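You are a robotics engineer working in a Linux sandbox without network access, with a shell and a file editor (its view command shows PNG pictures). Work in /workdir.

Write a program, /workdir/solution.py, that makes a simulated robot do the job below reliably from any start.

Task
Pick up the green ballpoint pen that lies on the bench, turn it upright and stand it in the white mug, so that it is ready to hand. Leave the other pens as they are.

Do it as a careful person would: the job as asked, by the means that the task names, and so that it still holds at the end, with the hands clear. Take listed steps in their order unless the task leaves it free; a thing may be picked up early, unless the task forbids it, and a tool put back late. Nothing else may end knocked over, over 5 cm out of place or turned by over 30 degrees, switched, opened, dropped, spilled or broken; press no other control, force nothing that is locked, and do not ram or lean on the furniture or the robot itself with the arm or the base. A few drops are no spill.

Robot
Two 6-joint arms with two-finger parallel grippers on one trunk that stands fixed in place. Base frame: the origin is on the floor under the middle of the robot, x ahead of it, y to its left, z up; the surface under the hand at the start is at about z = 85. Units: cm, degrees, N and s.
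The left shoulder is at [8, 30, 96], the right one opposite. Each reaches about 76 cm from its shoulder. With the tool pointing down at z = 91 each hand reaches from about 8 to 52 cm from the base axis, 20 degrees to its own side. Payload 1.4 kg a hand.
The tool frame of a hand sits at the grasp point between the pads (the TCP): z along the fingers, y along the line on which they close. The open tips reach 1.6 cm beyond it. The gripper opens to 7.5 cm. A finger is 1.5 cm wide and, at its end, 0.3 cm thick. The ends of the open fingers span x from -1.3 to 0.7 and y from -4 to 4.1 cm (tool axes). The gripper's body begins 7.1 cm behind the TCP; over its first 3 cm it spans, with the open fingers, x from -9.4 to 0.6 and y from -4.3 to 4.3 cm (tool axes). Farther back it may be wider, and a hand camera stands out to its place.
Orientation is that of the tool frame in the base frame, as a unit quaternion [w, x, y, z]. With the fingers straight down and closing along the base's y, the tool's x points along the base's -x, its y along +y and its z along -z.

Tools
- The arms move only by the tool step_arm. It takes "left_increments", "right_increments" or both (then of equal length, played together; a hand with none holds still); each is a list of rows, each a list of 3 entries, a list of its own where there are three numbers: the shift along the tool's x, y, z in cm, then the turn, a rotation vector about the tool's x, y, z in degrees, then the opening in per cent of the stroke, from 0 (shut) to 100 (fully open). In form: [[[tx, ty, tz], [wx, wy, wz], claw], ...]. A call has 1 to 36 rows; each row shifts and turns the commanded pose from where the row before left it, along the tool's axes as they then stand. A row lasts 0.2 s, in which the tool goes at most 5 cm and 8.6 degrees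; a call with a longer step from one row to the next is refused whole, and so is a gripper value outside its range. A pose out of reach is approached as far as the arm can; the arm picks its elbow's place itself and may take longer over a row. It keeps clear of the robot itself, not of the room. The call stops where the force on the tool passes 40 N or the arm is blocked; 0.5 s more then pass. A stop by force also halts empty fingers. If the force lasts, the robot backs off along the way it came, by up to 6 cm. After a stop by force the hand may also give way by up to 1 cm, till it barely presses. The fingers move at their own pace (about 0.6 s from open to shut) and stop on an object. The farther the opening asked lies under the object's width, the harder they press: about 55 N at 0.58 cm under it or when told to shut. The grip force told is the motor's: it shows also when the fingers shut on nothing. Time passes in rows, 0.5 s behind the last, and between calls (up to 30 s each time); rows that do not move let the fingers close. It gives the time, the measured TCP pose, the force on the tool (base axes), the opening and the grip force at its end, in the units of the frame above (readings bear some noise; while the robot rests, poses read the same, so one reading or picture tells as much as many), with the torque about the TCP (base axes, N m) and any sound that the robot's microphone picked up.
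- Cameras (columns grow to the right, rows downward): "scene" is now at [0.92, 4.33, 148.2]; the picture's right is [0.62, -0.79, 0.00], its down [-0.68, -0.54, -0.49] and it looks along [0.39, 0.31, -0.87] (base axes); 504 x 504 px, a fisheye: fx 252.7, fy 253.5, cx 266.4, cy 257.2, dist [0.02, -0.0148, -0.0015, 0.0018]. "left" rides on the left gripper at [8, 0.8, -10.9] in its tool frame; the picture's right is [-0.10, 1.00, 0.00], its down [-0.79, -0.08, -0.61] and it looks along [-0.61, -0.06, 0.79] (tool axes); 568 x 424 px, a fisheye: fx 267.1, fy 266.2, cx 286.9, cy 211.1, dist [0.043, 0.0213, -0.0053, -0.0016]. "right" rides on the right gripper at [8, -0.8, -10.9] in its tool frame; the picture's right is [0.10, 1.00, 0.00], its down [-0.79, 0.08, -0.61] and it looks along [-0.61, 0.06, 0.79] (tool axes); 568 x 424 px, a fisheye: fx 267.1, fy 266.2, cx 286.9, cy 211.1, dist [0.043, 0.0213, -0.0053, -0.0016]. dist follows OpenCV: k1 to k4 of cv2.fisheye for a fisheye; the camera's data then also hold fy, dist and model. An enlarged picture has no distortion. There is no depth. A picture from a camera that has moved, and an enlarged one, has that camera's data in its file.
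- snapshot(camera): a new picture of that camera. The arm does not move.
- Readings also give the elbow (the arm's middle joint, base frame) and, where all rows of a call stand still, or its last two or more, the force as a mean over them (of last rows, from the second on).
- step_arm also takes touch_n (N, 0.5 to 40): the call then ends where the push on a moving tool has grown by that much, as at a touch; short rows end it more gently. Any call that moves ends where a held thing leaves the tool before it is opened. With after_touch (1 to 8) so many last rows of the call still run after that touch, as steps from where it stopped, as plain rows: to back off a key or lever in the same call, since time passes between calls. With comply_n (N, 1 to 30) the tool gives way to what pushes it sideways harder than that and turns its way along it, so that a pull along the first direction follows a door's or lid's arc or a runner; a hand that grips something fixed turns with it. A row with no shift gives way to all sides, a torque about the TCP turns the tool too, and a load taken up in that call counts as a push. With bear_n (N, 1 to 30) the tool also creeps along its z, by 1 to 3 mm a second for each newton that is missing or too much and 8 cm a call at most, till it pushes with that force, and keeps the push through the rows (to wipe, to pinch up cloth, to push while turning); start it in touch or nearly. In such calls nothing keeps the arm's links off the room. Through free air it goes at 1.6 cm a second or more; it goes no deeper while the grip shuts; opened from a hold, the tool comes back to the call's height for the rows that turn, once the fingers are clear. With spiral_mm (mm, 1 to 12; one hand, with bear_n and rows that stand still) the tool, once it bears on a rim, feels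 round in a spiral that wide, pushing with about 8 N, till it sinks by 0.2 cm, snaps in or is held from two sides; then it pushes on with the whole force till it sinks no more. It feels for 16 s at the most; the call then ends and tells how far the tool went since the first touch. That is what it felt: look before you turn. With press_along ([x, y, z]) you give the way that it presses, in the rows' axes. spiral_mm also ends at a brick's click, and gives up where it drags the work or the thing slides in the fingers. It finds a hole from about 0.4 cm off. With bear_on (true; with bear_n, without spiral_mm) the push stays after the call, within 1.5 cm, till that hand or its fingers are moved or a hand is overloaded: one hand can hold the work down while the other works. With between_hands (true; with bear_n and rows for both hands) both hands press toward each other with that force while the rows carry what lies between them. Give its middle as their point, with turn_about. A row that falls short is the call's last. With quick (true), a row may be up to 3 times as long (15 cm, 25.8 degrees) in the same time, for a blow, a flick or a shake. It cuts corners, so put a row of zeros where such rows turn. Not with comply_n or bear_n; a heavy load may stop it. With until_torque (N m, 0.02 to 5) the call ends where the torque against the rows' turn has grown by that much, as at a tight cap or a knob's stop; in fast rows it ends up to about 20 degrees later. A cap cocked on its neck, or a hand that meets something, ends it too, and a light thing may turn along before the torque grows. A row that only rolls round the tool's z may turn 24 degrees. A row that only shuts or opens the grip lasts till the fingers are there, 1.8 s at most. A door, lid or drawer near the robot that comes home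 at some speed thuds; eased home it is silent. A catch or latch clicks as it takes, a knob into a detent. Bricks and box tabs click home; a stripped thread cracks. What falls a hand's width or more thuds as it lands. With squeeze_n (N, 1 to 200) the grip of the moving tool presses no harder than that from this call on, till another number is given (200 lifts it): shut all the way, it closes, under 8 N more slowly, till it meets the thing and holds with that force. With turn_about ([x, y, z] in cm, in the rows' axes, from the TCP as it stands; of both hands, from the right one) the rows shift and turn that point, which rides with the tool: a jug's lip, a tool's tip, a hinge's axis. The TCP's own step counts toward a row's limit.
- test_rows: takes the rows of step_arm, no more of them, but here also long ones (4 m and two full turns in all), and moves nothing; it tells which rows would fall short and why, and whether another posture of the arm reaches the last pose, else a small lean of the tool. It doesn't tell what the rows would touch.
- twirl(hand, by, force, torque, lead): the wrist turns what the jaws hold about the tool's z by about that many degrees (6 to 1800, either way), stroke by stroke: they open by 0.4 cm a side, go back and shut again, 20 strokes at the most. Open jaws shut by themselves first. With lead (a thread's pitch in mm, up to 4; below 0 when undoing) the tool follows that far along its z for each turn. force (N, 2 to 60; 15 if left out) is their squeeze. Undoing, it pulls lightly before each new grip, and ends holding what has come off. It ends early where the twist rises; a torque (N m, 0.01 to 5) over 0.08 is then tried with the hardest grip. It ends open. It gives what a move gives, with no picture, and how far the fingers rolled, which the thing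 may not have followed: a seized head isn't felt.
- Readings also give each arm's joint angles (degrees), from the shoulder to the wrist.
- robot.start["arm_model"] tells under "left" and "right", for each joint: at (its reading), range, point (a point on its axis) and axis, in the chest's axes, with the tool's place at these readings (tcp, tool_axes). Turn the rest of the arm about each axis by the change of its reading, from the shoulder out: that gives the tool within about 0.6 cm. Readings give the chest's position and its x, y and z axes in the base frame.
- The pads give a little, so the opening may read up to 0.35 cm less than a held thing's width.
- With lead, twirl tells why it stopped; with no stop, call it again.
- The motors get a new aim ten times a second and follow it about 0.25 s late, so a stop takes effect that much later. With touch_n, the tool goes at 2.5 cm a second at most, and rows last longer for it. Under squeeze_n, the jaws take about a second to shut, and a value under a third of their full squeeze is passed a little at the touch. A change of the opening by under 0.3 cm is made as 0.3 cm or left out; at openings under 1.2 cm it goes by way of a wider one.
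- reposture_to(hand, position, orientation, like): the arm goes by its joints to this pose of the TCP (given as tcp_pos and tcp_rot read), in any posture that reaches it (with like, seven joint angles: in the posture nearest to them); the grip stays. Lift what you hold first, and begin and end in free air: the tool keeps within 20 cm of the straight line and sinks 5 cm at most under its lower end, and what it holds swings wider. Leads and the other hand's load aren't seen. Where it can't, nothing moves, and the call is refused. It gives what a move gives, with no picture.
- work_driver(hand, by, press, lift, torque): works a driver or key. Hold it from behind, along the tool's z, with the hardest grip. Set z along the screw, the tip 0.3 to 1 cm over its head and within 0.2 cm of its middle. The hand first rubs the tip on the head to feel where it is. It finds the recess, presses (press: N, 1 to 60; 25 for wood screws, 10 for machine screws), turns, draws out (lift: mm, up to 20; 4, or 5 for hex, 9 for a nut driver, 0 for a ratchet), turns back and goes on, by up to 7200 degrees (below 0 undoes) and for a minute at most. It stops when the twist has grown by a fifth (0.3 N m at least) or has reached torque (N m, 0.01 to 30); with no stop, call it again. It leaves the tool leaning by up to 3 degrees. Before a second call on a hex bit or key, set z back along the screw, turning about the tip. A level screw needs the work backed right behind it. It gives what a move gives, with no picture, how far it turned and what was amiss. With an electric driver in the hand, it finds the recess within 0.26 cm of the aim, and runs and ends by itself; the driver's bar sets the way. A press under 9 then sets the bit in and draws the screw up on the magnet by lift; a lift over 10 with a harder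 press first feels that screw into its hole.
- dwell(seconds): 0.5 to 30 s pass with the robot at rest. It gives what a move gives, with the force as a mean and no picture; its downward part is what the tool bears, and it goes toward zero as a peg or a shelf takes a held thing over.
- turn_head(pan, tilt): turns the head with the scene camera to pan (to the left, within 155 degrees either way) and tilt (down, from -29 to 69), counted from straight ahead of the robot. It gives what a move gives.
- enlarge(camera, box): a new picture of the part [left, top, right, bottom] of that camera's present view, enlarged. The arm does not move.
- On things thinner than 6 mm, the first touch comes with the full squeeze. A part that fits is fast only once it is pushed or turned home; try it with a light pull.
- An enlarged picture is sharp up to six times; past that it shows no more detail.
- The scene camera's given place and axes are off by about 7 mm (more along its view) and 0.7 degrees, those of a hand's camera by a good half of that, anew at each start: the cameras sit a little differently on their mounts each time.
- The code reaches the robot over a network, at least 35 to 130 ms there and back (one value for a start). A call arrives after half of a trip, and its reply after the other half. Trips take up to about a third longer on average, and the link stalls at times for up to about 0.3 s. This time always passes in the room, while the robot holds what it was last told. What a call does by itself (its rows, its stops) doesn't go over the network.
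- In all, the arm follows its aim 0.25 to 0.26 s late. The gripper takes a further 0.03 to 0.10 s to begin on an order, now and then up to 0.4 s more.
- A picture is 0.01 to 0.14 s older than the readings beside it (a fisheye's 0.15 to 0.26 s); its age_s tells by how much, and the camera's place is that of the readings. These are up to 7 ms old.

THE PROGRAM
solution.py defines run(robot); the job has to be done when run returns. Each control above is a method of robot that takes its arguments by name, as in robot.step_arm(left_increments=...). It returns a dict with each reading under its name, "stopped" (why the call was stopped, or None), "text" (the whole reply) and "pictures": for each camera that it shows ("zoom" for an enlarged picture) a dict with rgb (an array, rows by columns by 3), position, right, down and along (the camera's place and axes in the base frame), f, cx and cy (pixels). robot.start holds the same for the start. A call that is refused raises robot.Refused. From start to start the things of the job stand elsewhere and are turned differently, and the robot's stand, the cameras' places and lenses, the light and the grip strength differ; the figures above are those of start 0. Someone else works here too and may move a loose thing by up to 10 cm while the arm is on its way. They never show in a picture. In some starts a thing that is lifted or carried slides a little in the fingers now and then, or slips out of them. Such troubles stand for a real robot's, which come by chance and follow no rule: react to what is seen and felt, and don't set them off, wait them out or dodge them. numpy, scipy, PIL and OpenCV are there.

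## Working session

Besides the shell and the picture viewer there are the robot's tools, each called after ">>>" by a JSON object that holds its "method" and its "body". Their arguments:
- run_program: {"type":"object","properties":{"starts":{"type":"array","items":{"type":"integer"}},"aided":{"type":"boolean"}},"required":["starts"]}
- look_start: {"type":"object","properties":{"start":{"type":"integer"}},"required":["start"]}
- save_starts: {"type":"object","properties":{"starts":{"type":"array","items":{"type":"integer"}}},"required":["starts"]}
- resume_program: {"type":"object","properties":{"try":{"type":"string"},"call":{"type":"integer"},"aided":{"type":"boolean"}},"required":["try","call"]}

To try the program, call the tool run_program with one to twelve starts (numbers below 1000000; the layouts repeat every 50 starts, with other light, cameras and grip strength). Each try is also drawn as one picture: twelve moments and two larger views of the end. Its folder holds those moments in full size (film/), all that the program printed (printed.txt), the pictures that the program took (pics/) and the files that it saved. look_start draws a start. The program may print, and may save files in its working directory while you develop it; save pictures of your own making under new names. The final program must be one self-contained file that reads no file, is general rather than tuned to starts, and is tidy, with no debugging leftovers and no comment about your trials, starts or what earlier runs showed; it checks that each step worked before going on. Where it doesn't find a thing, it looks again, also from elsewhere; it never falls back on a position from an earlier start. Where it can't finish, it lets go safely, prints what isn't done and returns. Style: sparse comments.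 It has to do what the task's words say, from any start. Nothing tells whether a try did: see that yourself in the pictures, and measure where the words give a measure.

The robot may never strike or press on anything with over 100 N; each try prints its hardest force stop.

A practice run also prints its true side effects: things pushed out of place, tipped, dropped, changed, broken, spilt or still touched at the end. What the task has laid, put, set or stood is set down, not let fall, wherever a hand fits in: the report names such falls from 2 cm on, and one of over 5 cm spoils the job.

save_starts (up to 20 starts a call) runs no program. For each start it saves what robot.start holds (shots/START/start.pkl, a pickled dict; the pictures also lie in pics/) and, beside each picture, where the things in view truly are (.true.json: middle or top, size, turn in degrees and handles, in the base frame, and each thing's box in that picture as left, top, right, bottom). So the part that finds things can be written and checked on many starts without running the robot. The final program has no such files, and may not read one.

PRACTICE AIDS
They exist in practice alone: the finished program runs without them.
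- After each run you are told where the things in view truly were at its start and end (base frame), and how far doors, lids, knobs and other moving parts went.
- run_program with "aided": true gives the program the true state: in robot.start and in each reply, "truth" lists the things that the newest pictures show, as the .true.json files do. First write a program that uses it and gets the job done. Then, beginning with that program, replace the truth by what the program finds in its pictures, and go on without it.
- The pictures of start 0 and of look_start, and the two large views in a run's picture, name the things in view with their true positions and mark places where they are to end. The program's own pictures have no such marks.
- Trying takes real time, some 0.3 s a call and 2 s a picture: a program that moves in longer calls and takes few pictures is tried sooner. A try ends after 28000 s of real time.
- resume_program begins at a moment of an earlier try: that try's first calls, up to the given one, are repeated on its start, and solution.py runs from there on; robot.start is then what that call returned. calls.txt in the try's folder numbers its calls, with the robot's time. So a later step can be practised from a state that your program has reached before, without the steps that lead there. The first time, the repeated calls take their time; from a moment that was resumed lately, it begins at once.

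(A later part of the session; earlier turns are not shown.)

```bash
cd /workdir; python3 -c "
import pickle,json
for s in range(60):
    d=pickle.load(open(f'shots/{s}/start.pkl','rb'))
    things={}
    for c in ['scene','left','right']:
        for t in json.load(open(f'shots/{s}/pics/000_{c}.true.json'))['things']:
            things[(t['name'],tuple(t['centre']))]=t
    print(s,d['head pan, tilt'],d['left_tcp_pos'],d['right_tcp_pos'], d['chest position'])
    for (n,c),t in things.items():
        if n in('mug',) or 'ballp' in n and c[0]<73: print('    ',n,c,t.get('yaw'),t.get('tilt'),t.get('size'),t.get('handles',''))
"
```

```text
0 [38.2, 60.4] [30.68, 30.05, 88.36] [39.71, -30.12, 88.4] [-0.01, -0.01, 95.98]
     blank ballpoint pen (60.6, -5.1, 85.8) 85.0 89 [1.5, 1.0, 12.7] 
     mug (45.4, 22.4, 89.7) 177.0 0 [11.6, 7.8, 9.5] [[40.1, 22.7, 90.5]]
     blank ballpoint pen (61.3, -19.9, 85.7) -90.0 90 [1.5, 1.0, 12.7] 
1 [-15.4, 64.3] [39.89, 30.08, 88.5] [39.72, -30.32, 88.46] [-0.0, 0.01, 95.99]
     blank ballpoint pen (60.6, -5.1, 85.8) 85.0 89 [1.5, 1.0, 12.7] 
     mug (54.0, 10.8, 89.7) 169.0 0 [11.6, 7.8, 9.5] [[48.8, 11.9, 90.5]]
     blank ballpoint pen (61.3, -19.9, 85.7) -90.0 90 [1.5, 1.0, 12.7] 
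2 [10.4, 43.4] [39.99, 30.01, 88.63] [39.83, -29.75, 88.56] [0.01, -0.0, 96.0]
     blank ballpoint pen (60.6, -5.1, 85.8) 85.0 89 [1.5, 1.0, 12.7] 
     mug (44.7, 14.6, 89.7) 112.0 0 [11.6, 7.8, 9.5] [[42.7, 19.5, 90.5]]
     blank ballpoint pen (61.3, -19.9, 85.7) -90.0 90 [1.5, 1.0, 12.7] 
3 [-5.1, 28.5] [39.37, 30.03, 88.84] [39.4, -29.76, 88.4] [-0.02, 0.01, 95.99]
     blank ballpoint pen (65.6, -15.1, 85.8) 85.0 89 [1.5, 1.0, 12.7] 
     mug (55.1, -1.5, 89.7) 68.0 0 [11.6, 7.8, 9.5] [[57.0, 3.4, 90.5]]
     blank ballpoint pen (66.3, -29.9, 85.7) -90.0 90 [1.5, 1.0, 12.7] 
4 [12.8, 28.0] [39.98, 30.18, 88.51] [39.63, -29.9, 88.43] [0.0, -0.01, 96.0]
     blank ballpoint pen (60.6, -10.1, 85.8) 85.0 89 [1.5, 1.0, 12.7] 
     mug (54.5, -1.3, 89.7) -111.0 0 [11.6, 7.8, 9.5] [[52.6, -6.3, 90.5]]
     blank ballpoint pen (61.3, -24.9, 85.7) -90.0 90 [1.5, 1.0, 12.7] 
5 [-2.1, 52.0] [39.81, 29.95, 88.54] [39.77, -29.83, 88.46] [-0.01, -0.01, 96.02]
     blank ballpoint pen (60.6, -10.1, 85.8) 85.0 89 [1.5, 1.0, 12.7] 
     mug (54.1, 16.3, 89.7) -88.0 0 [11.6, 7.8, 9.5] [[54.2, 11.0, 90.5]]
     blank ballpoint pen (61.3, -24.9, 85.7) -90.0 90 [1.5, 1.0, 12.7] 
6 [-3.3, 39.8] [39.64, 30.06, 88.46] [39.69, -30.08, 88.45] [0.0, -0.0, 95.97]
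     blank ballpoint pen (65.6, -10.1, 85.8) 85.0 89 [1.5, 1.0, 12.7] 
     mug (53.6, 16.2, 89.7) 155.0 0 [11.6, 7.8, 9.5] [[48.7, 18.5, 90.5]]
     blank ballpoint pen (66.3, -24.9, 85.7) -90.0 90 [1.5, 1.0, 12.7] 
7 [6.4, 38.4] [39.82, 30.32, 88.54] [39.44, -30.28, 88.44] [0.0, 0.0, 96.01]
     blank ballpoint pen (65.6, -10.1, 85.8) 85.0 89 [1.5, 1.0, 12.7] 
     mug (50.1, 7.4, 89.7) 173.0 0 [11.6, 7.8, 9.5] [[44.8, 8.1, 90.5]]
     blank ballpoint pen (66.3, -24.9, 85.7) -90.0 90 [1.5, 1.0, 12.7] 
8 [-1.3, 62.3] [39.4, 30.01, 89.1] [39.83, -29.77, 88.57] [-0.01, -0.0, 95.99]
     blank ballpoint pen (60.6, -5.1, 85.8) 85.0 89 [1.5, 1.0, 12.7] 
     mug (57.9, 17.1, 89.7) -108.0 0 [11.6, 7.8, 9.5] [[56.2, 12.0, 90.5]]
     blank ballpoint pen (61.3, -19.9, 85.7) -90.0 90 [1.5, 1.0, 12.7] 
9 [-5.6, 38.2] [39.89, 29.94, 88.58] [39.33, -29.89, 88.46] [0.01, 0.0, 96.0]
     blank ballpoint pen (65.6, -15.1, 85.8) 85.0 89 [1.5, 1.0, 12.7] 
     mug (53.8, 17.4, 89.7) -175.0 0 [11.6, 7.8, 9.5] [[48.5, 16.9, 90.5]]
     blank ballpoint pen (66.3, -29.9, 85.7) -90.0 90 [1.5, 1.0, 12.7] 
10 [20.9, 32.7] [39.7, 30.03, 88.48] [39.41, -30.07, 88.48] [-0.01, 0.0, 95.99]
     blank ballpoint pen (65.6, -15.1, 85.8) 85.0 89 [1.5, 1.0, 12.7] 
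     mug (53.7, 17.4, 89.7) 124.0 0 [11.6, 7.8, 9.5] [[50.7, 21.8, 90.5]]
     blank ballpoint pen (66.3, -29.9, 85.7) -90.0 90 [1.5, 1.0, 12.7] 
11 [2.2, 37.7] [39.54, 29.78, 88.66] [39.74, -29.71, 88.47] [-0.0, -0.0, 96.01]
     blank ballpoint pen (60.6, -10.1, 85.8) 85.0 89 [1.5, 1.0, 12.7] 
     mug (46.1, 1.6, 89.7) 3.0 0 [11.6, 7.8, 9.5] [[51.4, 1.9, 90.5]]
     blank ballpoint pen (61.3, -24.9, 85.7) -90.0 90 [1.5, 1.0, 12.7] 
12 [-4.1, 49.9] [39.81, 29.87, 88.54] [39.38, -30.16, 88.48] [0.01, 0.01, 96.01]
     blank ballpoint pen (60.6, -10.1, 85.8) 85.0 89 [1.5, 1.0, 12.7] 
     mug (57.1, 22.5, 89.7) -60.0 0 [11.6, 7.8, 9.5] [[59.7, 17.9, 90.5]]
     blank ballpoint pen (61.3, -24.9, 85.7) -90.0 90 [1.5, 1.0, 12.7] 
13 [8.4, 46.8] [39.69, 30.01, 89.07] [39.83, -29.99, 88.81] [0.01, 0.01, 96.02]
     blank ballpoint pen (60.6, -5.1, 85.8) 85.0 89 [1.5, 1.0, 12.7] 
     mug (48.9, 4.9, 89.7) 49.0 0 [11.6, 7.8, 9.5] [[52.4, 9.0, 90.5]]
     blank ballpoint pen (61.3, -19.9, 85.7) -90.0 90 [1.5, 1.0, 12.7] 
14 [18.8, 60.2] [39.76, 29.7, 88.54] [39.77, -30.13, 88.45] [-0.0, 0.0, 96.0]
     blank ballpoint pen (60.6, -5.1, 85.8) 85.0 89 [1.5, 1.0, 12.7] 
     mug (49.4, 9.2, 89.7) -16.0 0 [11.6, 7.8, 9.5] [[54.6, 7.8, 90.5]]
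     blank ballpoint pen (61.3, -19.9, 85.7) -90.0 90 [1.5, 1.0, 12.7] 
15 [-19.2, 33.1] [39.66, 30.21, 88.52] [39.42, -29.88, 88.43] [-0.01, 0.0, 96.0]
     blank ballpoint pen (60.6, -15.1, 85.8) 85.0 89 [1.5, 1.0, 12.7] 
     mug (59.3, 14.5, 89.7) -72.0 0 [11.6, 7.8, 9.5] [[61.0, 9.4, 90.5]]
     blank ballpoint pen (61.3, -29.9, 85.7) -90.0 90 [1.5, 1.0, 12.7] 
16 [-24.2, 64.3] [39.79, 29.98, 88.47] [39.77, -29.81, 88.42] [-0.0, -0.0, 96.0]
     blank ballpoint pen (60.6, -15.1, 85.8) 85.0 89 [1.5, 1.0, 12.7] 
     mug (57.0, 4.6, 89.7) -109.0 0 [11.6, 7.8, 9.5] [[55.3, -0.5, 90.5]]
     blank ballpoint pen (61.3, -29.9, 85.7) -90.0 90 [1.5, 1.0, 12.7] 
17 [7.5, 67.0] [39.45, 29.99, 88.49] [39.73, -30.25, 88.41] [-0.0, 0.0, 95.99]
     blank ballpoint pen (60.6, -5.1, 85.8) 85.0 89 [1.5, 1.0, 12.7] 
     mug (50.1, 8.0, 89.7) 112.0 0 [11.6, 7.8, 9.5] [[48.1, 12.9, 90.5]]
     blank ballpoint pen (61.3, -19.9, 85.7) -90.0 90 [1.5, 1.0, 12.7] 
18 [-20.3, 68.8] [39.7, 30.25, 88.55] [39.8, -30.3, 88.49] [0.02, 0.02, 96.0]
     blank ballpoint pen (60.6, -10.1, 85.8) 85.0 89 [1.5, 1.0, 12.7] 
     mug (48.5, -1.7, 89.7) -23.0 0 [11.6, 7.8, 9.5] [[53.5, -3.8, 90.5]]
     blank ballpoint pen (61.3, -24.9, 85.7) -90.0 90 [1.5, 1.0, 12.7] 
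19 [-13.3, 68.8] [39.66, 29.74, 88.57] [39.75, -30.19, 88.44] [-0.01, -0.0, 96.01]
     blank ballpoint pen (65.6, -15.1, 85.8) 85.0 89 [1.5, 1.0, 12.7] 
     mug (62.6, 16.3, 89.7) 87.0 0 [11.6, 7.8, 9.5] [[62.9, 21.6, 90.5]]
     blank ballpoint pen (66.3, -29.9, 85.7) -90.0 90 [1.5, 1.0, 12.7] 
20 [9.3, 68.2] [39.67, 30.08, 88.49] [39.76, -29.94, 88.44] [0.01, -0.01, 96.0]
     blank ballpoint pen (60.6, -10.1, 85.8) 85.0 89 [1.5, 1.0, 12.7] 
     mug (50.3, 14.9, 89.7) 15.0 0 [11.6, 7.8, 9.5] [[55.5, 16.2, 90.5]]
     blank ballpoint pen (61.3, -24.9, 85.7) -90.0 90 [1.5, 1.0, 12.7] 
21 [-14.8, 67.0] [39.77, 29.93, 88.54] [39.7, -30.24, 88.44] [0.02, -0.01, 96.0]
     blank ballpoint pen (60.6, -10.1, 85.8) 85.0 89 [1.5, 1.0, 12.7] 
     mug (52.4, 2.6, 89.7) -23.0 0 [11.6, 7.8, 9.5] [[57.4, 0.5, 90.5]]
     blank ballpoint pen (61.3, -24.9, 85.7) -90.0 90 [1.5, 1.0, 12.7] 
22 [31.1, 25.1] [39.89, 29.98, 88.57] [39.71, -29.95, 88.47] [0.0, -0.01, 95.99]
     blank ballpoint pen (65.6, -10.1, 85.8) 85.0 89 [1.5, 1.0, 12.7] 
     mug (60.2, 15.8, 89.7) -103.0 0 [11.6, 7.8, 9.5] [[59.0, 10.5, 90.5]]
     blank ballpoint pen (66.3, -24.9, 85.7) -90.0 90 [1.5, 1.0, 12.7] 
23 [-6.1, 43.6] [39.73, 29.92, 88.58] [39.7, -30.11, 88.43] [-0.01, 0.0, 96.0]
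     blank ballpoint pen (65.6, -10.1, 85.8) 85.0 89 [1.5, 1.0, 12.7] 
     mug (56.3, 8.3, 89.7) 119.0 0 [11.6, 7.8, 9.5] [[53.8, 13.0, 90.5]]
     blank ballpoint pen (66.3, -24.9, 85.7) -90.0 90 [1.5, 1.0, 12.7] 
24 [19.6, 45.5] [39.79, 30.06, 88.46] [39.67, -30.31, 88.44] [0.02, -0.0, 96.01]
     blank ballpoint pen (55.6, -15.1, 85.8) 85.0 89 [1.5, 1.0, 12.7] 
     mug (52.1, 17.0, 89.7) 156.0 0 [11.6, 7.8, 9.5] [[47.2, 19.2, 90.5]]
     blank ballpoint pen (56.3, -29.9, 85.7) -90.0 90 [1.5, 1.0, 12.7] 
     blank ballpoint pen (69.9, -12.4, 86.2) -90.0 90 [1.5, 1.0, 12.7] 
     blank ballpoint pen (69.9, -3.6, 86.2) 90.0 90 [1.5, 1.0, 12.7] 
     blank ballpoint pen (69.9, 2.6, 86.2) -90.0 90 [1.5, 1.0, 12.7] 
25 [-4.4, 66.6] [39.77, 30.09, 88.57] [39.86, -29.89, 88.5] [0.01, 0.01, 95.99]
     blank ballpoint pen (60.6, -15.1, 85.8) 85.0 89 [1.5, 1.0, 12.7] 
     mug (59.2, 6.9, 89.7) 86.0 0 [11.6, 7.8, 9.5] [[59.6, 12.2, 90.5]]
     blank ballpoint pen (61.3, -29.9, 85.7) -90.0 90 [1.5, 1.0, 12.7] 
26 [-17.3, 66.2] [39.67, 30.02, 88.49] [39.72, -29.73, 88.42] [0.01, -0.01, 96.0]
     blank ballpoint pen (65.6, -15.1, 85.8) 85.0 89 [1.5, 1.0, 12.7] 
     mug (54.3, 7.1, 89.7) -97.0 0 [11.6, 7.8, 9.5] [[53.6, 1.8, 90.5]]
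     blank ballpoint pen (66.3, -29.9, 85.7) -90.0 90 [1.5, 1.0, 12.7] 
27 [-25.2, 62.4] [39.89, 30.27, 88.52] [39.62, -29.97, 88.47] [0.0, -0.0, 96.01]
     blank ballpoint pen (65.6, -5.1, 85.8) 85.0 89 [1.5, 1.0, 12.7] 
     mug (52.0, 9.9, 89.7) -134.0 0 [11.6, 7.8, 9.5] [[48.3, 6.1, 90.5]]
     blank ballpoint pen (66.3, -19.9, 85.7) -90.0 90 [1.5, 1.0, 12.7] 
28 [4.5, 62.4] [39.92, 30.15, 88.46] [39.77, -29.95, 88.42] [0.0, -0.0, 95.99]
     blank ballpoint pen (60.6, -10.1, 85.8) 85.0 89 [1.5, 1.0, 12.7] 
     mug (57.5, 1.9, 89.7) 167.0 0 [11.6, 7.8, 9.5] [[52.2, 3.1, 90.5]]
     blank ballpoint pen (61.3, -24.9, 85.7) -90.0 90 [1.5, 1.0, 12.7] 
29 [11.3, 57.2] [39.41, 29.95, 88.42] [39.74, -30.04, 88.53] [0.01, -0.01, 95.99]
     blank ballpoint pen (65.6, -5.1, 85.8) 85.0 89 [1.5, 1.0, 12.7] 
     mug (52.8, 23.8, 89.7) -110.0 0 [11.6, 7.8, 9.5] [[50.9, 18.8, 90.5]]
     blank ballpoint pen (66.3, -19.9, 85.7) -90.0 90 [1.5, 1.0, 12.7] 
30 [21.7, 52.3] [39.92, 29.98, 88.53] [39.66, -29.89, 88.45] [-0.0, 0.01, 96.0]
     blank ballpoint pen (60.6, -10.1, 85.8) 85.0 89 [1.5, 1.0, 12.7] 
     mug (51.4, 8.9, 89.7) 43.0 0 [11.6, 7.8, 9.5] [[55.3, 12.6, 90.5]]
     blank ballpoint pen (61.3, -24.9, 85.7) -90.0 90 [1.5, 1.0, 12.7] 
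31 [-9.3, 67.7] [39.87, 29.96, 88.7] [39.83, -30.02, 88.55] [0.0, -0.01, 96.0]
     blank ballpoint pen (65.6, -10.1, 85.8) 85.0 89 [1.5, 1.0, 12.7] 
     mug (63.5, 9.9, 89.7) -134.0 0 [11.6, 7.8, 9.5] [[59.8, 6.1, 90.5]]
     blank ballpoint pen (66.3, -24.9, 85.7) -90.0 90 [1.5, 1.0, 12.7] 
32 [-14.1, 30.7] [39.98, 29.96, 88.64] [39.69, -30.08, 88.42] [0.0, 0.01, 95.98]
     blank ballpoint pen (60.6, -10.1, 85.8) 85.0 89 [1.5, 1.0, 12.7] 
     mug (48.3, 19.4, 89.7) 79.0 0 [11.6, 7.8, 9.5] [[49.4, 24.6, 90.5]]
     blank ballpoint pen (61.3, -24.9, 85.7) -90.0 90 [1.5, 1.0, 12.7] 
33 [21.6, 36.4] [39.63, 30.1, 88.64] [39.7, -30.02, 88.55] [-0.01, 0.01, 96.0]
     blank ballpoint pen (55.6, -5.1, 85.8) 85.0 89 [1.5, 1.0, 12.7] 
     mug (52.7, 8.1, 89.7) -46.0 0 [11.6, 7.8, 9.5] [[56.5, 4.2, 90.5]]
     blank ballpoint pen (56.3, -19.9, 85.7) -90.0 90 [1.5, 1.0, 12.7] 
     blank ballpoint pen (69.9, 12.6, 86.2) -90.0 90 [1.5, 1.0, 12.7] 
     blank ballpoint pen (69.9, 9.6, 86.2) -90.0 90 [1.5, 1.0, 12.7] 
     blank ballpoint pen (69.9, 6.4, 86.2) 90.0 90 [1.5, 1.0, 12.7] 
     blank ballpoint pen (69.9, -2.4, 86.2) -90.0 90 [1.5, 1.0, 12.7] 
34 [-14.7, 63.0] [30.58, 30.01, 88.86] [39.91, -30.02, 88.45] [0.02, -0.01, 96.0]
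     blank ballpoint pen (60.6, -5.1, 85.8) 85.0 89 [1.5, 1.0, 12.7] 
     mug (52.7, 26.8, 89.7) 21.0 0 [11.6, 7.8, 9.5] [[57.7, 28.8, 90.5]]
     blank ballpoint pen (61.3, -19.9, 85.7) -90.0 90 [1.5, 1.0, 12.7] 
35 [-22.7, 32.2] [39.68, 30.06, 88.5] [39.43, -29.76, 88.42] [-0.0, 0.01, 96.0]
     blank ballpoint pen (65.6, -10.1, 85.8) 85.0 89 [1.5, 1.0, 12.7] 
     mug (61.3, 5.4, 89.7) 95.0 0 [11.6, 7.8, 9.5] [[60.9, 10.7, 90.5]]
     blank ballpoint pen (66.3, -24.9, 85.7) -90.0 90 [1.5, 1.0, 12.7] 
36 [21.4, 42.9] [39.96, 30.07, 88.62] [39.97, -30.03, 88.45] [0.0, 0.0, 96.0]
     blank ballpoint pen (55.6, -10.1, 85.8) 85.0 89 [1.5, 1.0, 12.7] 
     mug (43.0, 12.4, 89.7) -10.0 0 [11.6, 7.8, 9.5] [[48.2, 11.4, 90.5]]
     blank ballpoint pen (56.3, -24.9, 85.7) -90.0 90 [1.5, 1.0, 12.7] 
     blank ballpoint pen (69.9, -7.4, 86.2) -90.0 90 [1.5, 1.0, 12.7] 
     blank ballpoint pen (69.9, 7.6, 86.2) -90.0 90 [1.5, 1.0, 12.7] 
     blank ballpoint pen (69.9, 4.6, 86.2) -90.0 90 [1.5, 1.0, 12.7] 
     blank ballpoint pen (69.9, 1.4, 86.2) 90.0 90 [1.5, 1.0, 12.7] 
37 [10.9, 37.9] [39.73, 30.27, 88.52] [39.56, -30.27, 88.43] [0.0, 0.01, 96.01]
     blank ballpoint pen (65.6, -5.1, 85.8) 85.0 89 [1.5, 1.0, 12.7] 
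     mug (58.1, 12.2, 89.7) -156.0 0 [11.6, 7.8, 9.5] [[53.2, 10.0, 90.5]]
     blank ballpoint pen (66.3, -19.9, 85.7) -90.0 90 [1.5, 1.0, 12.7] 
38 [32.8, 52.8] [39.39, 29.91, 89.0] [39.68, -29.75, 88.42] [-0.04, 0.0, 96.0]
     blank ballpoint pen (55.6, -10.1, 85.8) 85.0 89 [1.5, 1.0, 12.7] 
     mug (44.0, 4.0, 89.7) 26.0 0 [11.6, 7.8, 9.5] [[48.8, 6.3, 90.5]]
     blank ballpoint pen (56.3, -24.9, 85.7) -90.0 90 [1.5, 1.0, 12.7] 
     blank ballpoint pen (69.9, -7.4, 86.2) -90.0 90 [1.5, 1.0, 12.7] 
     blank ballpoint pen (69.9, 7.6, 86.2) -90.0 90 [1.5, 1.0, 12.7] 
     blank ballpoint pen (69.9, 4.6, 86.2) -90.0 90 [1.5, 1.0, 12.7] 
     blank ballpoint pen (69.9, 1.4, 86.2) 90.0 90 [1.5, 1.0, 12.7] 
39 [30.9, 60.6] [39.7, 30.02, 88.51] [39.7, -30.23, 88.42] [0.01, -0.01, 96.0]
     blank ballpoint pen (65.6, -10.1, 85.8) 85.0 89 [1.5, 1.0, 12.7] 
     mug (56.9, 11.1, 89.7) 100.0 0 [11.6, 7.8, 9.5] [[56.0, 16.3, 90.5]]
     blank ballpoint pen (66.3, -24.9, 85.7) -90.0 90 [1.5, 1.0, 12.7] 
40 [8.0, 23.5] [39.78, 30.14, 88.52] [39.64, -30.3, 88.42] [-0.01, 0.01, 95.99]
     blank ballpoint pen (60.6, -10.1, 85.8) 85.0 89 [1.5, 1.0, 12.7] 
     mug (59.5, 13.0, 89.7) -175.0 0 [11.6, 7.8, 9.5] [[54.2, 12.6, 90.5]]
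     blank ballpoint pen (61.3, -24.9, 85.7) -90.0 90 [1.5, 1.0, 12.7] 
41 [-0.5, 32.0] [39.77, 30.37, 88.51] [39.78, -30.18, 88.44] [-0.0, 0.02, 96.0]
     blank ballpoint pen (60.6, -5.1, 85.8) 85.0 89 [1.5, 1.0, 12.7] 
     mug (54.7, 26.0, 89.7) 93.0 0 [11.6, 7.8, 9.5] [[54.4, 31.3, 90.5]]
     blank ballpoint pen (61.3, -19.9, 85.7) -90.0 90 [1.5, 1.0, 12.7] 
42 [20.9, 68.8] [39.7, 29.92, 88.51] [39.79, -29.87, 88.46] [-0.01, 0.01, 96.01]
     blank ballpoint pen (60.6, -10.1, 85.8) 85.0 89 [1.5, 1.0, 12.7] 
     mug (48.3, 10.6, 89.7) -43.0 0 [11.6, 7.8, 9.5] [[52.2, 6.9, 90.5]]
     blank ballpoint pen (61.3, -24.9, 85.7) -90.0 90 [1.5, 1.0, 12.7] 
43 [5.3, 30.8] [39.75, 29.92, 88.58] [39.76, -30.29, 88.48] [-0.0, 0.01, 95.99]
     blank ballpoint pen (60.6, -15.1, 85.8) 85.0 89 [1.5, 1.0, 12.7] 
     mug (55.0, 4.9, 89.7) -3.0 0 [11.6, 7.8, 9.5] [[60.3, 4.7, 90.5]]
     blank ballpoint pen (61.3, -29.9, 85.7) -90.0 90 [1.5, 1.0, 12.7] 
44 [-9.0, 57.8] [39.96, 29.83, 88.54] [39.74, -30.09, 88.47] [-0.02, -0.01, 95.99]
     blank ballpoint pen (65.6, -10.1, 85.8) 85.0 89 [1.5, 1.0, 12.7] 
     mug (58.2, 5.6, 89.7) -151.0 0 [11.6, 7.8, 9.5] [[53.5, 3.1, 90.5]]
     blank ballpoint pen (66.3, -24.9, 85.7) -90.0 90 [1.5, 1.0, 12.7] 
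45 [7.6, 33.7] [39.82, 29.85, 88.6] [39.75, -30.14, 88.45] [-0.01, 0.0, 96.01]
     blank ballpoint pen (60.6, -10.1, 85.8) 85.0 89 [1.5, 1.0, 12.7] 
     mug (45.4, 7.4, 89.7) -45.0 0 [11.6, 7.8, 9.5] [[49.1, 3.6, 90.5]]
     blank ballpoint pen (61.3, -24.9, 85.7) -90.0 90 [1.5, 1.0, 12.7] 
46 [23.4, 50.8] [39.92, 29.73, 88.52] [39.41, -29.94, 88.43] [0.02, -0.02, 96.0]
     blank ballpoint pen (60.6, -10.1, 85.8) 85.0 89 [1.5, 1.0, 12.7] 
     mug (51.4, 0.9, 89.7) -164.0 0 [11.6, 7.8, 9.5] [[46.2, -0.5, 90.5]]
     blank ballpoint pen (61.3, -24.9, 85.7) -90.0 90 [1.5, 1.0, 12.7] 
47 [-26.8, 65.7] [39.98, 30.03, 88.54] [39.78, -29.74, 88.4] [0.01, 0.01, 95.99]
     blank ballpoint pen (65.6, -15.1, 85.8) 85.0 89 [1.5, 1.0, 12.7] 
     mug (61.9, 9.4, 89.7) 122.0 0 [11.6, 7.8, 9.5] [[59.1, 14.0, 90.5]]
     blank ballpoint pen (66.3, -29.9, 85.7) -90.0 90 [1.5, 1.0, 12.7] 
48 [-15.0, 59.1] [39.74, 30.29, 88.63] [39.81, -30.15, 88.47] [0.01, -0.0, 95.99]
     blank ballpoint pen (60.6, -10.1, 85.8) 85.0 89 [1.5, 1.0, 12.7] 
     mug (47.9, 4.4, 89.7) 83.0 0 [11.6, 7.8, 9.5] [[48.6, 9.7, 90.5]]
     blank ballpoint pen (61.3, -24.9, 85.7) -90.0 90 [1.5, 1.0, 12.7] 
49 [-5.4, 48.3] [39.8, 30.28, 88.68] [39.81, -29.8, 88.55] [-0.0, 0.0, 96.01]
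     blank ballpoint pen (60.6, -5.1, 85.8) 85.0 89 [1.5, 1.0, 12.7] 
     mug (52.3, 17.0, 89.7) -47.0 0 [11.6, 7.8, 9.5] [[56.0, 13.1, 90.5]]
     blank ballpoint pen (61.3, -19.9, 85.7) -90.0 90 [1.5, 1.0, 12.7] 
50 [17.0, 40.4] [30.63, 30.15, 88.19] [39.83, -29.74, 88.55] [0.02, -0.01, 96.0]
     blank ballpoint pen (60.6, -5.1, 85.8) 85.0 89 [1.5, 1.0, 12.7] 
     mug (45.4, 22.4, 89.7) 177.0 0 [11.6, 7.8, 9.5] [[40.1, 22.7, 90.5]]
     blank ballpoint pen (61.3, -19.9, 85.7) -90.0 90 [1.5, 1.0, 12.7] 
51 [9.4, 58.1] [39.86, 30.05, 88.5] [39.71, -30.32, 88.46] [0.0, -0.02, 96.01]
     blank ballpoint pen (60.6, -5.1, 85.8) 85.0 89 [1.5, 1.0, 12.7] 
     mug (54.0, 10.8, 89.7) 169.0 0 [11.6, 7.8, 9.5] [[48.8, 11.9, 90.5]]
     blank ballpoint pen (61.3, -19.9, 85.7) -90.0 90 [1.5, 1.0, 12.7] 
52 [-11.3, 59.3] [39.97, 29.92, 88.5] [39.72, -30.0, 88.41] [-0.01, -0.0, 95.98]
     blank ballpoint pen (60.6, -5.1, 85.8) 85.0 89 [1.5, 1.0, 12.7] 
     mug (44.7, 14.6, 89.7) 112.0 0 [11.6, 7.8, 9.5] [[42.7, 19.5, 90.5]]
     blank ballpoint pen (61.3, -19.9, 85.7) -90.0 90 [1.5, 1.0, 12.7] 
53 [22.0, 39.8] [39.38, 30.03, 88.91] [39.45, -30.05, 88.49] [0.01, -0.01, 96.0]
     blank ballpoint pen (65.6, -15.1, 85.8) 85.0 89 [1.5, 1.0, 12.7] 
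     mug (55.1, -1.5, 89.7) 68.0 0 [11.6, 7.8, 9.5] [[57.0, 3.4, 90.5]]
     blank ballpoint pen (66.3, -29.9, 85.7) -90.0 90 [1.5, 1.0, 12.7] 
54 [5.1, 59.6] [39.95, 29.76, 88.56] [39.64, -29.9, 88.44] [-0.01, -0.02, 96.0]
     blank ballpoint pen (60.6, -10.1, 85.8) 85.0 89 [1.5, 1.0, 12.7] 
     mug (54.5, -1.3, 89.7) -111.0 0 [11.6, 7.8, 9.5] [[52.6, -6.3, 90.5]]
     blank ballpoint pen (61.3, -24.9, 85.7) -90.0 90 [1.5, 1.0, 12.7] 
55 [18.3, 65.7] [39.76, 30.08, 88.6] [39.87, -29.78, 88.57] [0.01, -0.01, 95.99]
     blank ballpoint pen (60.6, -10.1, 85.8) 85.0 89 [1.5, 1.0, 12.7] 
     mug (54.1, 16.3, 89.7) -88.0 0 [11.6, 7.8, 9.5] [[54.2, 11.0, 90.5]]
     blank ballpoint pen (61.3, -24.9, 85.7) -90.0 90 [1.5, 1.0, 12.7] 
56 [34.8, 63.8] [39.7, 30.26, 88.5] [39.68, -30.29, 88.42] [0.03, 0.0, 96.0]
     blank ballpoint pen (65.6, -10.1, 85.8) 85.0 89 [1.5, 1.0, 12.7] 
     mug (53.6, 16.2, 89.7) 155.0 0 [11.6, 7.8, 9.5] [[48.7, 18.5, 90.5]]
     blank ballpoint pen (66.3, -24.9, 85.7) -90.0 90 [1.5, 1.0, 12.7] 
57 [-20.7, 59.6] [39.83, 30.1, 88.56] [39.46, -30.04, 88.48] [0.01, -0.0, 96.0]
     blank ballpoint pen (65.6, -10.1, 85.8) 85.0 89 [1.5, 1.0, 12.7] 
     mug (50.1, 7.4, 89.7) 173.0 0 [11.6, 7.8, 9.5] [[44.8, 8.1, 90.5]]
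     blank ballpoint pen (66.3, -24.9, 85.7) -90.0 90 [1.5, 1.0, 12.7] 
58 [-0.6, 25.4] [39.36, 30.03, 89.06] [39.76, -29.89, 88.45] [0.02, -0.0, 95.99]
     blank ballpoint pen (60.6, -5.1, 85.8) 85.0 89 [1.5, 1.0, 12.7] 
     mug (57.9, 17.1, 89.7) -108.0 0 [11.6, 7.8, 9.5] [[56.2, 12.0, 90.5]]
     blank ballpoint pen (61.3, -19.9, 85.7) -90.0 90 [1.5, 1.0, 12.7] 
59 [29.1, 39.9] [39.91, 30.2, 88.52] [39.33, -29.71, 88.44] [-0.01, 0.01, 96.0]
     blank ballpoint pen (65.6, -15.1, 85.8) 85.0 89 [1.5, 1.0, 12.7] 
     mug (53.8, 17.4, 89.7) -175.0 0 [11.6, 7.8, 9.5] [[48.5, 16.9, 90.5]]
     blank ballpoint pen (66.3, -29.9, 85.7) -90.0 90 [1.5, 1.0, 12.7] 
```

```bash
cd /workdir; python3 -c "
from PIL import Image
ims=[Image.open(f'shots/{s}/pics/000_scene.png') for s in [2,3,4,7,11,24]]
W=Image.new('RGB',(504*3,504*2))
for i,m in enumerate(ims): W.paste(m,(504*(i%3),504*(i//3)))
W.save('pics/m.png')
"; python3 -c "
import json
for s in [1,24,33]:
  print(s)
  for t in json.load(open(f'/workdir/shots/{s}/pics/000_scene.true.json'))['things']: print('  ',t)
"
```

```text
1
   {'name': 'blank ballpoint pen', 'centre': [60.6, -5.1, 85.8], 'size': [1.5, 1.0, 12.7], 'yaw': 85.0, 'tilt': 89, 'foot_top_z': [84.8, 86.8], 'box': [225, 168, 237, 197]}
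   {'name': 'mug', 'centre': [54.0, 10.8, 89.7], 'size': [11.6, 7.8, 9.5], 'yaw': 169.0, 'tilt': 0, 'foot_top_z': [85.0, 94.5], 'handles': [[48.8, 11.9, 90.5]], 'box': [164, 175, 199, 217]}
   {'name': 'blank ballpoint pen', 'centre': [61.3, -19.9, 85.7], 'size': [1.5, 1.0, 12.7], 'yaw': -90.0, 'tilt': 90, 'foot_top_z': [84.9, 86.6], 'box': [268, 159, 280, 184]}
   {'name': 'pen button', 'centre': [68.2, -19.9, 85.5], 'moves': 'slides', 'axis': [-1.0, 0.0, 0.0], 'now': -0.0, 'shut_open': [0.0, 0.5]}
   {'name': 'pen case lid', 'centre': [71.8, 26.0, 86.9], 'handles': [[69.7, 26.0, 86.9]], 'moves': 'turns', 'axis': [0.0, 1.0, 0.0], 'pivot': [74.1, 26.0, 86.7], 'now': -0.0, 'shut_open': [0.0, 100.0], 'box': [121, 170, 164, 192]}
   {'name': 'pen case', 'centre': [72.0, 26.0, 85.8], 'size': [16.5, 4.0, 1.7], 'yaw': -90.0, 'tilt': 0, 'foot_top_z': [85.0, 86.7], 'box': [122, 172, 165, 194]}
   {'name': 'index card', 'centre': [73.0, 45.0, 85.1], 'size': [12.7, 7.6, 0.2], 'yaw': -86.0, 'tilt': 0, 'foot_top_z': [85.0, 85.2], 'box': [110, 184, 115, 201]}
   {'name': 'blank ballpoint pen', 'centre': [74.9, 12.6, 86.2], 'size': [1.5, 1.0, 12.7], 'yaw': -90.0, 'tilt': 90, 'foot_top_z': [85.5, 87.0], 'box': [173, 155, 181, 178]}
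   {'name': 'top drawer unit drawer', 'centre': [67.0, 37.0, 58.8], 'handles': [[43.2, 37.0, 60.5]], 'moves': 'slides', 'axis': [-1.0, 0.0, 0.0], 'now': 0.0, 'shut_open': [0.0, 45.5], 'box': [90, 253, 204, 301]}
   {'name': 'blank ballpoint pen', 'centre': [74.9, 9.6, 86.2], 'size': [1.5, 1.0, 12.7], 'yaw': -90.0, 'tilt': 90, 'foot_top_z': [85.5, 87.0], 'box': [181, 152, 189, 176]}
   {'name': 'blank ballpoint pen', 'centre': [74.9, 6.4, 86.2], 'size': [1.5, 1.0, 12.7], 'yaw': 90.0, 'tilt': 90, 'foot_top_z': [85.5, 87.0], 'box': [189, 150, 196, 174]}
   {'name': 'pen tray', 'centre': [75.5, 5.0, 85.5], 'size': [20.0, 16.0, 1.1], 'yaw': -90.0, 'tilt': 0, 'foot_top_z': [85.0, 86.1], 'box': [169, 142, 228, 180]}
   {'name': 'pen case lid', 'centre': [83.8, 26.5, 86.9], 'handles': [[81.7, 26.5, 86.9]], 'moves': 'turns', 'axis': [0.0, 1.0, 0.0], 'pivot': [86.1, 26.5, 86.7], 'now': -0.0, 'shut_open': [0.0, 100.0], 'box': [123, 150, 162, 171]}
   {'name': 'pen case', 'centre': [84.0, 26.5, 85.8], 'size': [16.5, 4.0, 1.7], 'yaw': -90.0, 'tilt': 0, 'foot_top_z': [85.0, 86.7], 'box': [123, 151, 163, 173]}
24
   {'name': 'blank ballpoint pen', 'centre': [55.6, -15.1, 85.8], 'size': [1.5, 1.0, 12.7], 'yaw': 85.0, 'tilt': 89, 'foot_top_z': [84.8, 86.8], 'box': [370, 289, 375, 322]}
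   {'name': 'mug', 'centre': [52.1, 17.0, 89.7], 'size': [11.6, 7.8, 9.5], 'yaw': 156.0, 'tilt': 0, 'foot_top_z': [85.0, 94.5], 'handles': [[47.2, 19.2, 90.5]], 'box': [263, 257, 293, 296]}
   {'name': 'blank ballpoint pen', 'centre': [56.3, -29.9, 85.7], 'size': [1.5, 1.0, 12.7], 'yaw': -90.0, 'tilt': 90, 'foot_top_z': [84.9, 86.6], 'box': [411, 297, 416, 311]}
   {'name': 'pen button', 'centre': [63.2, -29.9, 85.5], 'moves': 'slides', 'axis': [-1.0, 0.0, 0.0], 'now': -0.0, 'shut_open': [0.0, 0.5]}
   {'name': 'pen button', 'centre': [62.5, -15.0, 85.8], 'moves': 'slides', 'axis': [-1.0, -0.01, -0.03], 'now': -0.0, 'shut_open': [0.0, 0.5]}
   {'name': 'index card', 'centre': [68.0, 35.0, 85.1], 'size': [12.7, 7.6, 0.2], 'yaw': -86.0, 'tilt': 0, 'foot_top_z': [85.0, 85.2], 'box': [236, 239, 263, 255]}
   {'name': 'pen case lid', 'centre': [66.8, 16.0, 86.9], 'handles': [[64.7, 16.0, 86.9]], 'moves': 'turns', 'axis': [0.0, 1.0, 0.0], 'pivot': [69.1, 16.0, 86.7], 'now': -0.0, 'shut_open': [0.0, 100.0], 'box': [268, 247, 315, 266]}
   {'name': 'pen case', 'centre': [67.0, 16.0, 85.8], 'size': [16.5, 4.0, 1.7], 'yaw': -90.0, 'tilt': 0, 'foot_top_z': [85.0, 86.7], 'box': [268, 255, 314, 268]}
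   {'name': 'blank ballpoint pen', 'centre': [69.9, -12.4, 86.2], 'size': [1.5, 1.0, 12.7], 'yaw': -90.0, 'tilt': 90, 'foot_top_z': [85.5, 87.0], 'box': [367, 257, 370, 284]}
   {'name': 'top drawer unit drawer', 'centre': [62.0, 27.0, 58.8], 'handles': [[38.2, 27.0, 60.5]], 'moves': 'slides', 'axis': [-1.0, 0.0, 0.0], 'now': 0.0, 'shut_open': [0.0, 45.5], 'box': [188, 314, 300, 364]}
   {'name': 'ink pad', 'centre': [71.0, 53.0, 85.8], 'size': [11.0, 14.4, 1.6], 'yaw': -90.0, 'tilt': 0, 'foot_top_z': [85.0, 86.6]}
   {'name': 'pen tray', 'centre': [70.5, -5.0, 85.5], 'size': [20.0, 16.0, 1.1], 'yaw': -90.0, 'tilt': 0, 'foot_top_z': [85.0, 86.1], 'box': [318, 246, 376, 290]}
   {'name': 'blank ballpoint pen', 'centre': [69.9, -3.6, 86.2], 'size': [1.5, 1.0, 12.7], 'yaw': 90.0, 'tilt': 90, 'foot_top_z': [85.5, 87.0], 'box': [343, 252, 349, 277]}
   {'name': 'rubber stamp', 'centre': [81.0, 33.0, 88.9], 'size': [6.2, 3.2, 7.8], 'yaw': -80.0, 'tilt': 0, 'foot_top_z': [85.0, 92.8], 'handles': [[81.0, 33.0, 91.1]], 'box': [252, 211, 268, 229]}
   {'name': 'pen case lid', 'centre': [78.8, 16.5, 86.9], 'handles': [[76.7, 16.5, 86.9]], 'moves': 'turns', 'axis': [0.0, 1.0, 0.0], 'pivot': [81.1, 16.5, 86.7], 'now': -0.0, 'shut_open': [0.0, 100.0], 'box': [277, 228, 320, 243]}
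   {'name': 'blank ballpoint pen', 'centre': [69.9, 2.6, 86.2], 'size': [1.5, 1.0, 12.7], 'yaw': -90.0, 'tilt': 90, 'foot_top_z': [85.5, 87.0], 'box': [326, 248, 332, 274]}
33
   {'name': 'blank ballpoint pen', 'centre': [55.6, -5.1, 85.8], 'size': [1.5, 1.0, 12.7], 'yaw': 85.0, 'tilt': 89, 'foot_top_z': [84.8, 86.8], 'box': [343, 324, 351, 356]}
   {'name': 'mug', 'centre': [52.7, 8.1, 89.7], 'size': [11.6, 7.8, 9.5], 'yaw': -46.0, 'tilt': 0, 'foot_top_z': [85.0, 94.5], 'handles': [[56.5, 4.2, 90.5]], 'box': [289, 310, 325, 349]}
   {'name': 'blank ballpoint pen', 'centre': [56.3, -19.9, 85.7], 'size': [1.5, 1.0, 12.7], 'yaw': -90.0, 'tilt': 90, 'foot_top_z': [84.9, 86.6], 'box': [385, 332, 394, 365]}
   {'name': 'pen button', 'centre': [63.2, -19.9, 85.5], 'moves': 'slides', 'axis': [-1.0, 0.0, 0.0], 'now': -0.0, 'shut_open': [0.0, 0.5]}
   {'name': 'pen case lid', 'centre': [66.8, 26.0, 86.9], 'handles': [[64.7, 26.0, 86.9]], 'moves': 'turns', 'axis': [0.0, 1.0, 0.0], 'pivot': [69.1, 26.0, 86.7], 'now': -0.0, 'shut_open': [0.0, 100.0], 'box': [247, 280, 292, 301]}
   {'name': 'pen case', 'centre': [67.0, 26.0, 85.8], 'size': [16.5, 4.0, 1.7], 'yaw': -90.0, 'tilt': 0, 'foot_top_z': [85.0, 86.7], 'box': [247, 289, 292, 303]}
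   {'name': 'blank ballpoint pen', 'centre': [69.9, 12.6, 86.2], 'size': [1.5, 1.0, 12.7], 'yaw': -90.0, 'tilt': 90, 'foot_top_z': [85.5, 87.0], 'box': [302, 284, 312, 308]}
   {'name': 'blank ballpoint pen', 'centre': [69.9, 9.6, 86.2], 'size': [1.5, 1.0, 12.7], 'yaw': -90.0, 'tilt': 90, 'foot_top_z': [85.5, 87.0], 'box': [309, 286, 320, 310]}
   {'name': 'top drawer unit drawer', 'centre': [62.0, 37.0, 58.8], 'handles': [[38.2, 37.0, 60.5]], 'moves': 'slides', 'axis': [-1.0, 0.0, 0.0], 'now': 0.0, 'shut_open': [0.0, 45.5], 'box': [173, 343, 276, 397]}
   {'name': 'blank ballpoint pen', 'centre': [69.9, 6.4, 86.2], 'size': [1.5, 1.0, 12.7], 'yaw': 90.0, 'tilt': 90, 'foot_top_z': [85.5, 87.0], 'box': [318, 289, 327, 313]}
   {'name': 'pen case lid', 'centre': [78.8, 26.5, 86.9], 'handles': [[76.7, 26.5, 86.9]], 'moves': 'turns', 'axis': [0.0, 1.0, 0.0], 'pivot': [81.1, 26.5, 86.7], 'now': -0.0, 'shut_open': [0.0, 100.0], 'box': [259, 262, 300, 279]}
   {'name': 'pen case', 'centre': [79.0, 26.5, 85.8], 'size': [16.5, 4.0, 1.7], 'yaw': -90.0, 'tilt': 0, 'foot_top_z': [85.0, 86.7], 'box': [259, 270, 300, 282]}
   {'name': 'pen tray', 'centre': [70.5, 5.0, 85.5], 'size': [20.0, 16.0, 1.1], 'yaw': -90.0, 'tilt': 0, 'foot_top_z': [85.0, 86.1], 'box': [294, 281, 355, 326]}
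   {'name': 'blank ballpoint pen', 'centre': [69.9, -2.4, 86.2], 'size': [1.5, 1.0, 12.7], 'yaw': -90.0, 'tilt': 90, 'foot_top_z': [85.5, 87.0], 'box': [343, 293, 349, 319]}
   {'name': 'rubber stamp', 'centre': [81.0, 43.0, 88.9], 'size': [6.2, 3.2, 7.8], 'yaw': -80.0, 'tilt': 0, 'foot_top_z': [85.0, 92.8], 'handles': [[81.0, 43.0, 91.1]], 'box': [237, 247, 252, 265]}
   {'name': 'ink pad', 'centre': [71.0, 63.0, 85.8], 'size': [11.0, 14.4, 1.6], 'yaw': -90.0, 'tilt': 0, 'foot_top_z': [85.0, 86.6], 'box': [176, 251, 212, 266]}
```

View /workdir/pics/m.png

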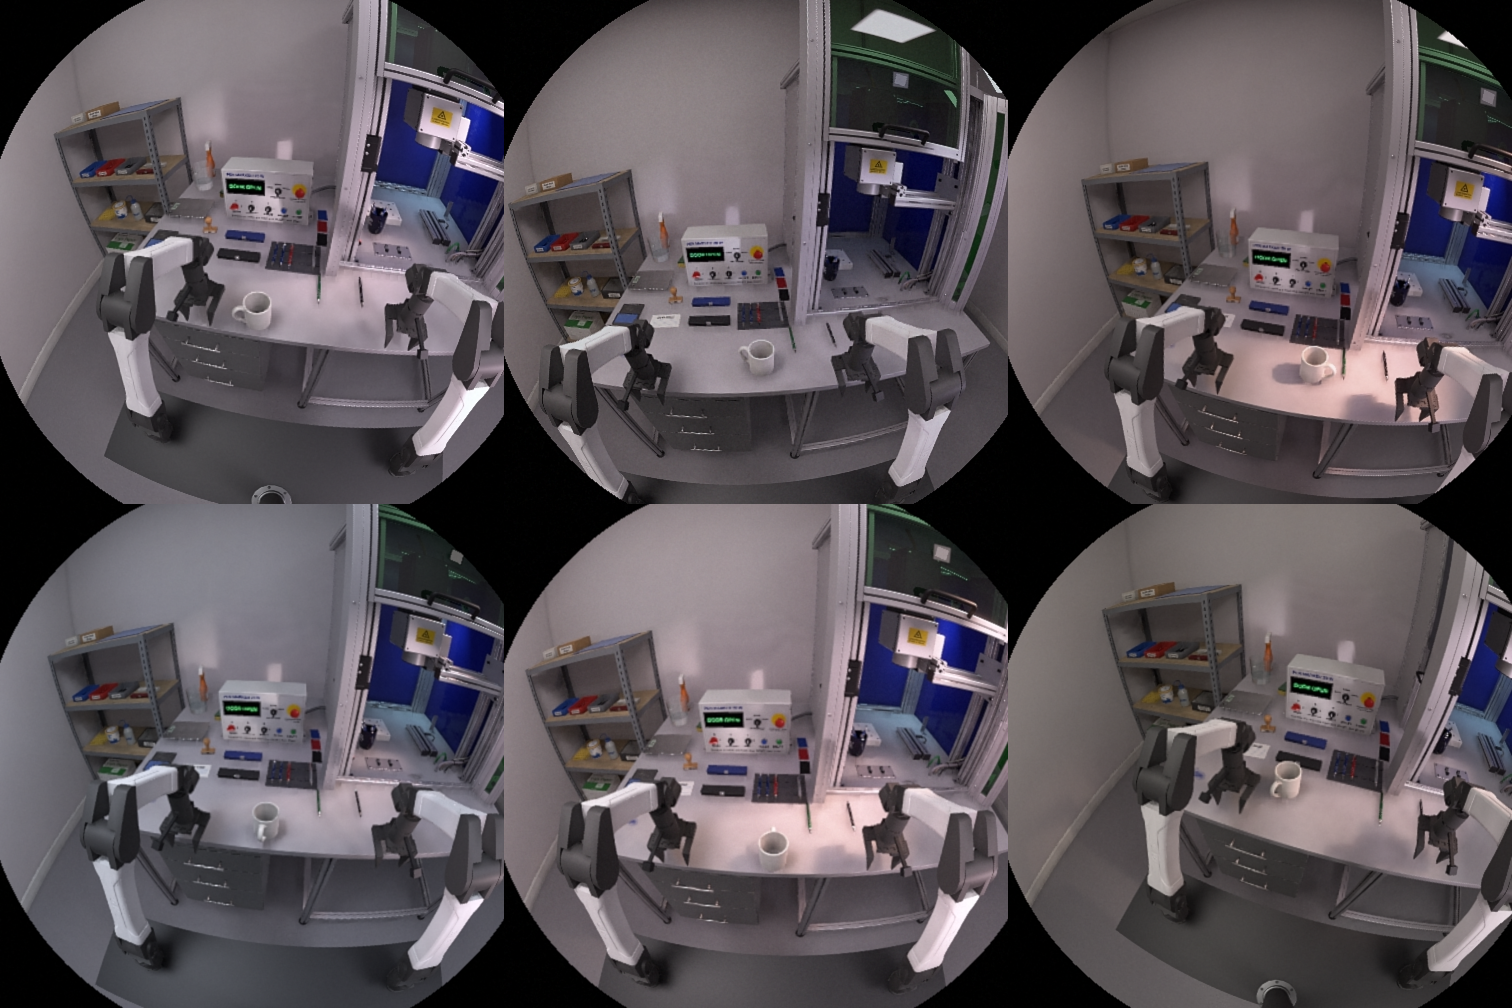

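```bash
cd /workdir; cat > solution.py <<'EOF'
import numpy as np, cv2, pickle
def proj(p, P):
    d = np.asarray(P, float) - p['position']
    v = np.array([d @ p['right'], d @ p['down'], d @ p['along']])
    r = np.hypot(v[0], v[1]); th = np.arctan2(r, v[2]); k = p['dist']
    td = th*(1+k[0]*th**2+k[1]*th**4+k[2]*th**6+k[3]*th**8)
    return np.array([p['cx']+p['f']*td*v[0]/r, p['cy']+p['fy']*td*v[1]/r])
def run(robot):
    print([m for m in dir(robot) if not m.startswith('_')])
    r = robot.turn_head(pan=0, tilt=48)
    print(r['text'], r.keys(), list(r['pictures']))
    r = robot.snapshot(camera='scene')
    print(r['text'], r.keys())
    p = r['pictures']['scene']
    for P, h in (([60.6,-5.1,85.8], 42), ([45.4,22.4,89.7], 42), ([60,0,86],110), ([72,-20,100],110)):
        c = proj(p, P)
        z = robot.enlarge(camera='scene', box=[int(c[0]-h), int(c[1]-h), int(c[0]+h), int(c[1]+h)])
        print(z['text'], {k:(v if k!='rgb' else v.shape) for k,v in z['pictures']['zoom'].items()})
        print(z.get('truth'))
EOF
```

```text
(no output)
```

>>> {"method": "run_program", "body": {"starts": [0], "aided": true}}

```text
start 0: the program ran to its end; ended at 2 s after 6 calls; force stops 0; side effects: none; picture: runs/005_start0/film.png
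truly, at the start (base frame, cm): blank ballpoint pen middle [60.6, -5.1, 85.8], turned 85.0 degrees; mug middle [45.4, 22.4, 89.7], turned 177.0 degrees; blank ballpoint pen middle [61.3, -19.9, 85.7], turned -90.0 degrees; pen case lid middle [71.8, 26.0, 86.9], turned to -0.0 degrees (shut 0.0, open 100.0); pen case middle [72.0, 26.0, 85.8], turned -90.0 degrees
truly, at the end (base frame, cm): blank ballpoint pen middle [60.6, -5.1, 85.8], turned 85.0 degrees; mug middle [45.4, 22.4, 89.7], turned 177.0 degrees; blank ballpoint pen middle [61.3, -19.9, 85.7], turned -90.0 degrees; pen case lid middle [71.8, 26.0, 86.9], turned to -0.0 degrees (shut 0.0, open 100.0); pen case middle [72.0, 26.0, 85.8], turned -90.0 degrees
truly, parts that move: pen case lid turns from 0 (shut) to 100 (open) degrees: -0 at the start, -0 to -0 on the way, -0 at the end; pen button slides from 0 (shut) to 5 (open) mm: -0 at the start, -0 to -0 on the way, -0 at the end
lt': 0, 'foot_top_z': [85.0, 86.7]}]
2.00 times; it has an f, cx and cy of its own {'position': array([3.8300e+00, 1.0000e-02, 1.4989e+02]), 'right': array([ 0.0013, -1.    ,  0.    ]), 'down': array([-0.7426, -0.0009, -0.6697]), 'along': array([ 0.6697,  0.0009, -0.7426]), 'f': 505.7, 'cx': 252.8, 'cy': 244.4, 'age_s': 0.256, 'rgb': (504, 504, 3)}
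[{'name': 'blank ballpoint pen', 'centre': [60.6, -5.1, 85.8], 'size': [1.5, 1.0, 12.7], 'yaw': 85.0, 'tilt': 89, 'foot_top_z': [84.8, 86.8]}, {'name': 'mug', 'centre': [45.4, 22.4, 89.7], 'size': [11.6, 7.8, 9.5], 'yaw': 177.0, 'tilt': 0, 'foot_top_z': [85.0, 94.5], 'handles': [[40.1, 22.7, 90.5]]}, {'name': 'blank ballpoint pen', 'centre': [61.3, -19.9, 85.7], 'size': [1.5, 1.0, 12.7], 'yaw': -90.0, 'tilt': 90, 'foot_top_z': [84.9, 86.6]}, {'name': 'pen button', 'centre': [68.2, -19.9, 85.5], 'moves': 'slides', 'axis': [-1.0, 0.0, 0.0], 'now': -0.0, 'shut_open': [0.0, 0.5]}, {'name': 'pen button', 'centre': [67.5, -5.0, 85.8], 'moves': 'slides', 'axis': [-1.0, -0.01, -0.03], 'now': -0.0, 'shut_open': [0.0, 0.5]}, {'name': 'pen case lid', 'centre': [71.8, 26.0, 86.9], 'handles': [[69.7, 26.0, 86.9]], 'moves': 'turns', 'axis': [0.0, 1.0, 0.0], 'pivot': [74.1, 26.0, 86.7], 'now': -0.0, 'shut_open': [0.0, 100.0]}, {'name': 'pen case', 'centre': [72.0, 26.0, 85.8], 'size': [16.5, 4.0, 1.7], 'yaw': -90.0, 'tilt': 0, 'foot_top_z': [85.0, 86.7]}]
1.69 times; it has an f, cx and cy of its own {'position': array([3.8300e+00, 1.0000e-02, 1.4989e+02]), 'right': array([ 0.0013, -1.    ,  0.    ]), 'down': array([-0.7426, -0.0009, -0.6697]), 'along': array([ 0.6697,  0.0008, -0.7426]), 'f': 427.0, 'cx': 101.6, 'cy': 384.2, 'age_s': 0.249, 'rgb': (504, 504, 3)}
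[{'name': 'blank ballpoint pen', 'centre': [60.6, -5.1, 85.8], 'size': [1.5, 1.0, 12.7], 'yaw': 85.0, 'tilt': 89, 'foot_top_z': [84.8, 86.8]}, {'name': 'mug', 'centre': [45.4, 22.4, 89.7], 'size': [11.6, 7.8, 9.5], 'yaw': 177.0, 'tilt': 0, 'foot_top_z': [85.0, 94.5], 'handles': [[40.1, 22.7, 90.5]]}, {'name': 'blank ballpoint pen', 'centre': [61.3, -19.9, 85.7], 'size': [1.5, 1.0, 12.7], 'yaw': -90.0, 'tilt': 90, 'foot_top_z': [84.9, 86.6]}, {'name': 'pen case lid', 'centre': [71.8, 26.0, 86.9], 'handles': [[69.7, 26.0, 86.9]], 'moves': 'turns', 'axis': [0.0, 1.0, 0.0], 'pivot': [74.1, 26.0, 86.7], 'now': -0.0, 'shut_open': [0.0, 100.0]}, {'name': 'pen case', 'centre': [72.0, 26.0, 85.8], 'size': [16.5, 4.0, 1.7], 'yaw': -90.0, 'tilt': 0, 'foot_top_z': [85.0, 86.7]}]
```

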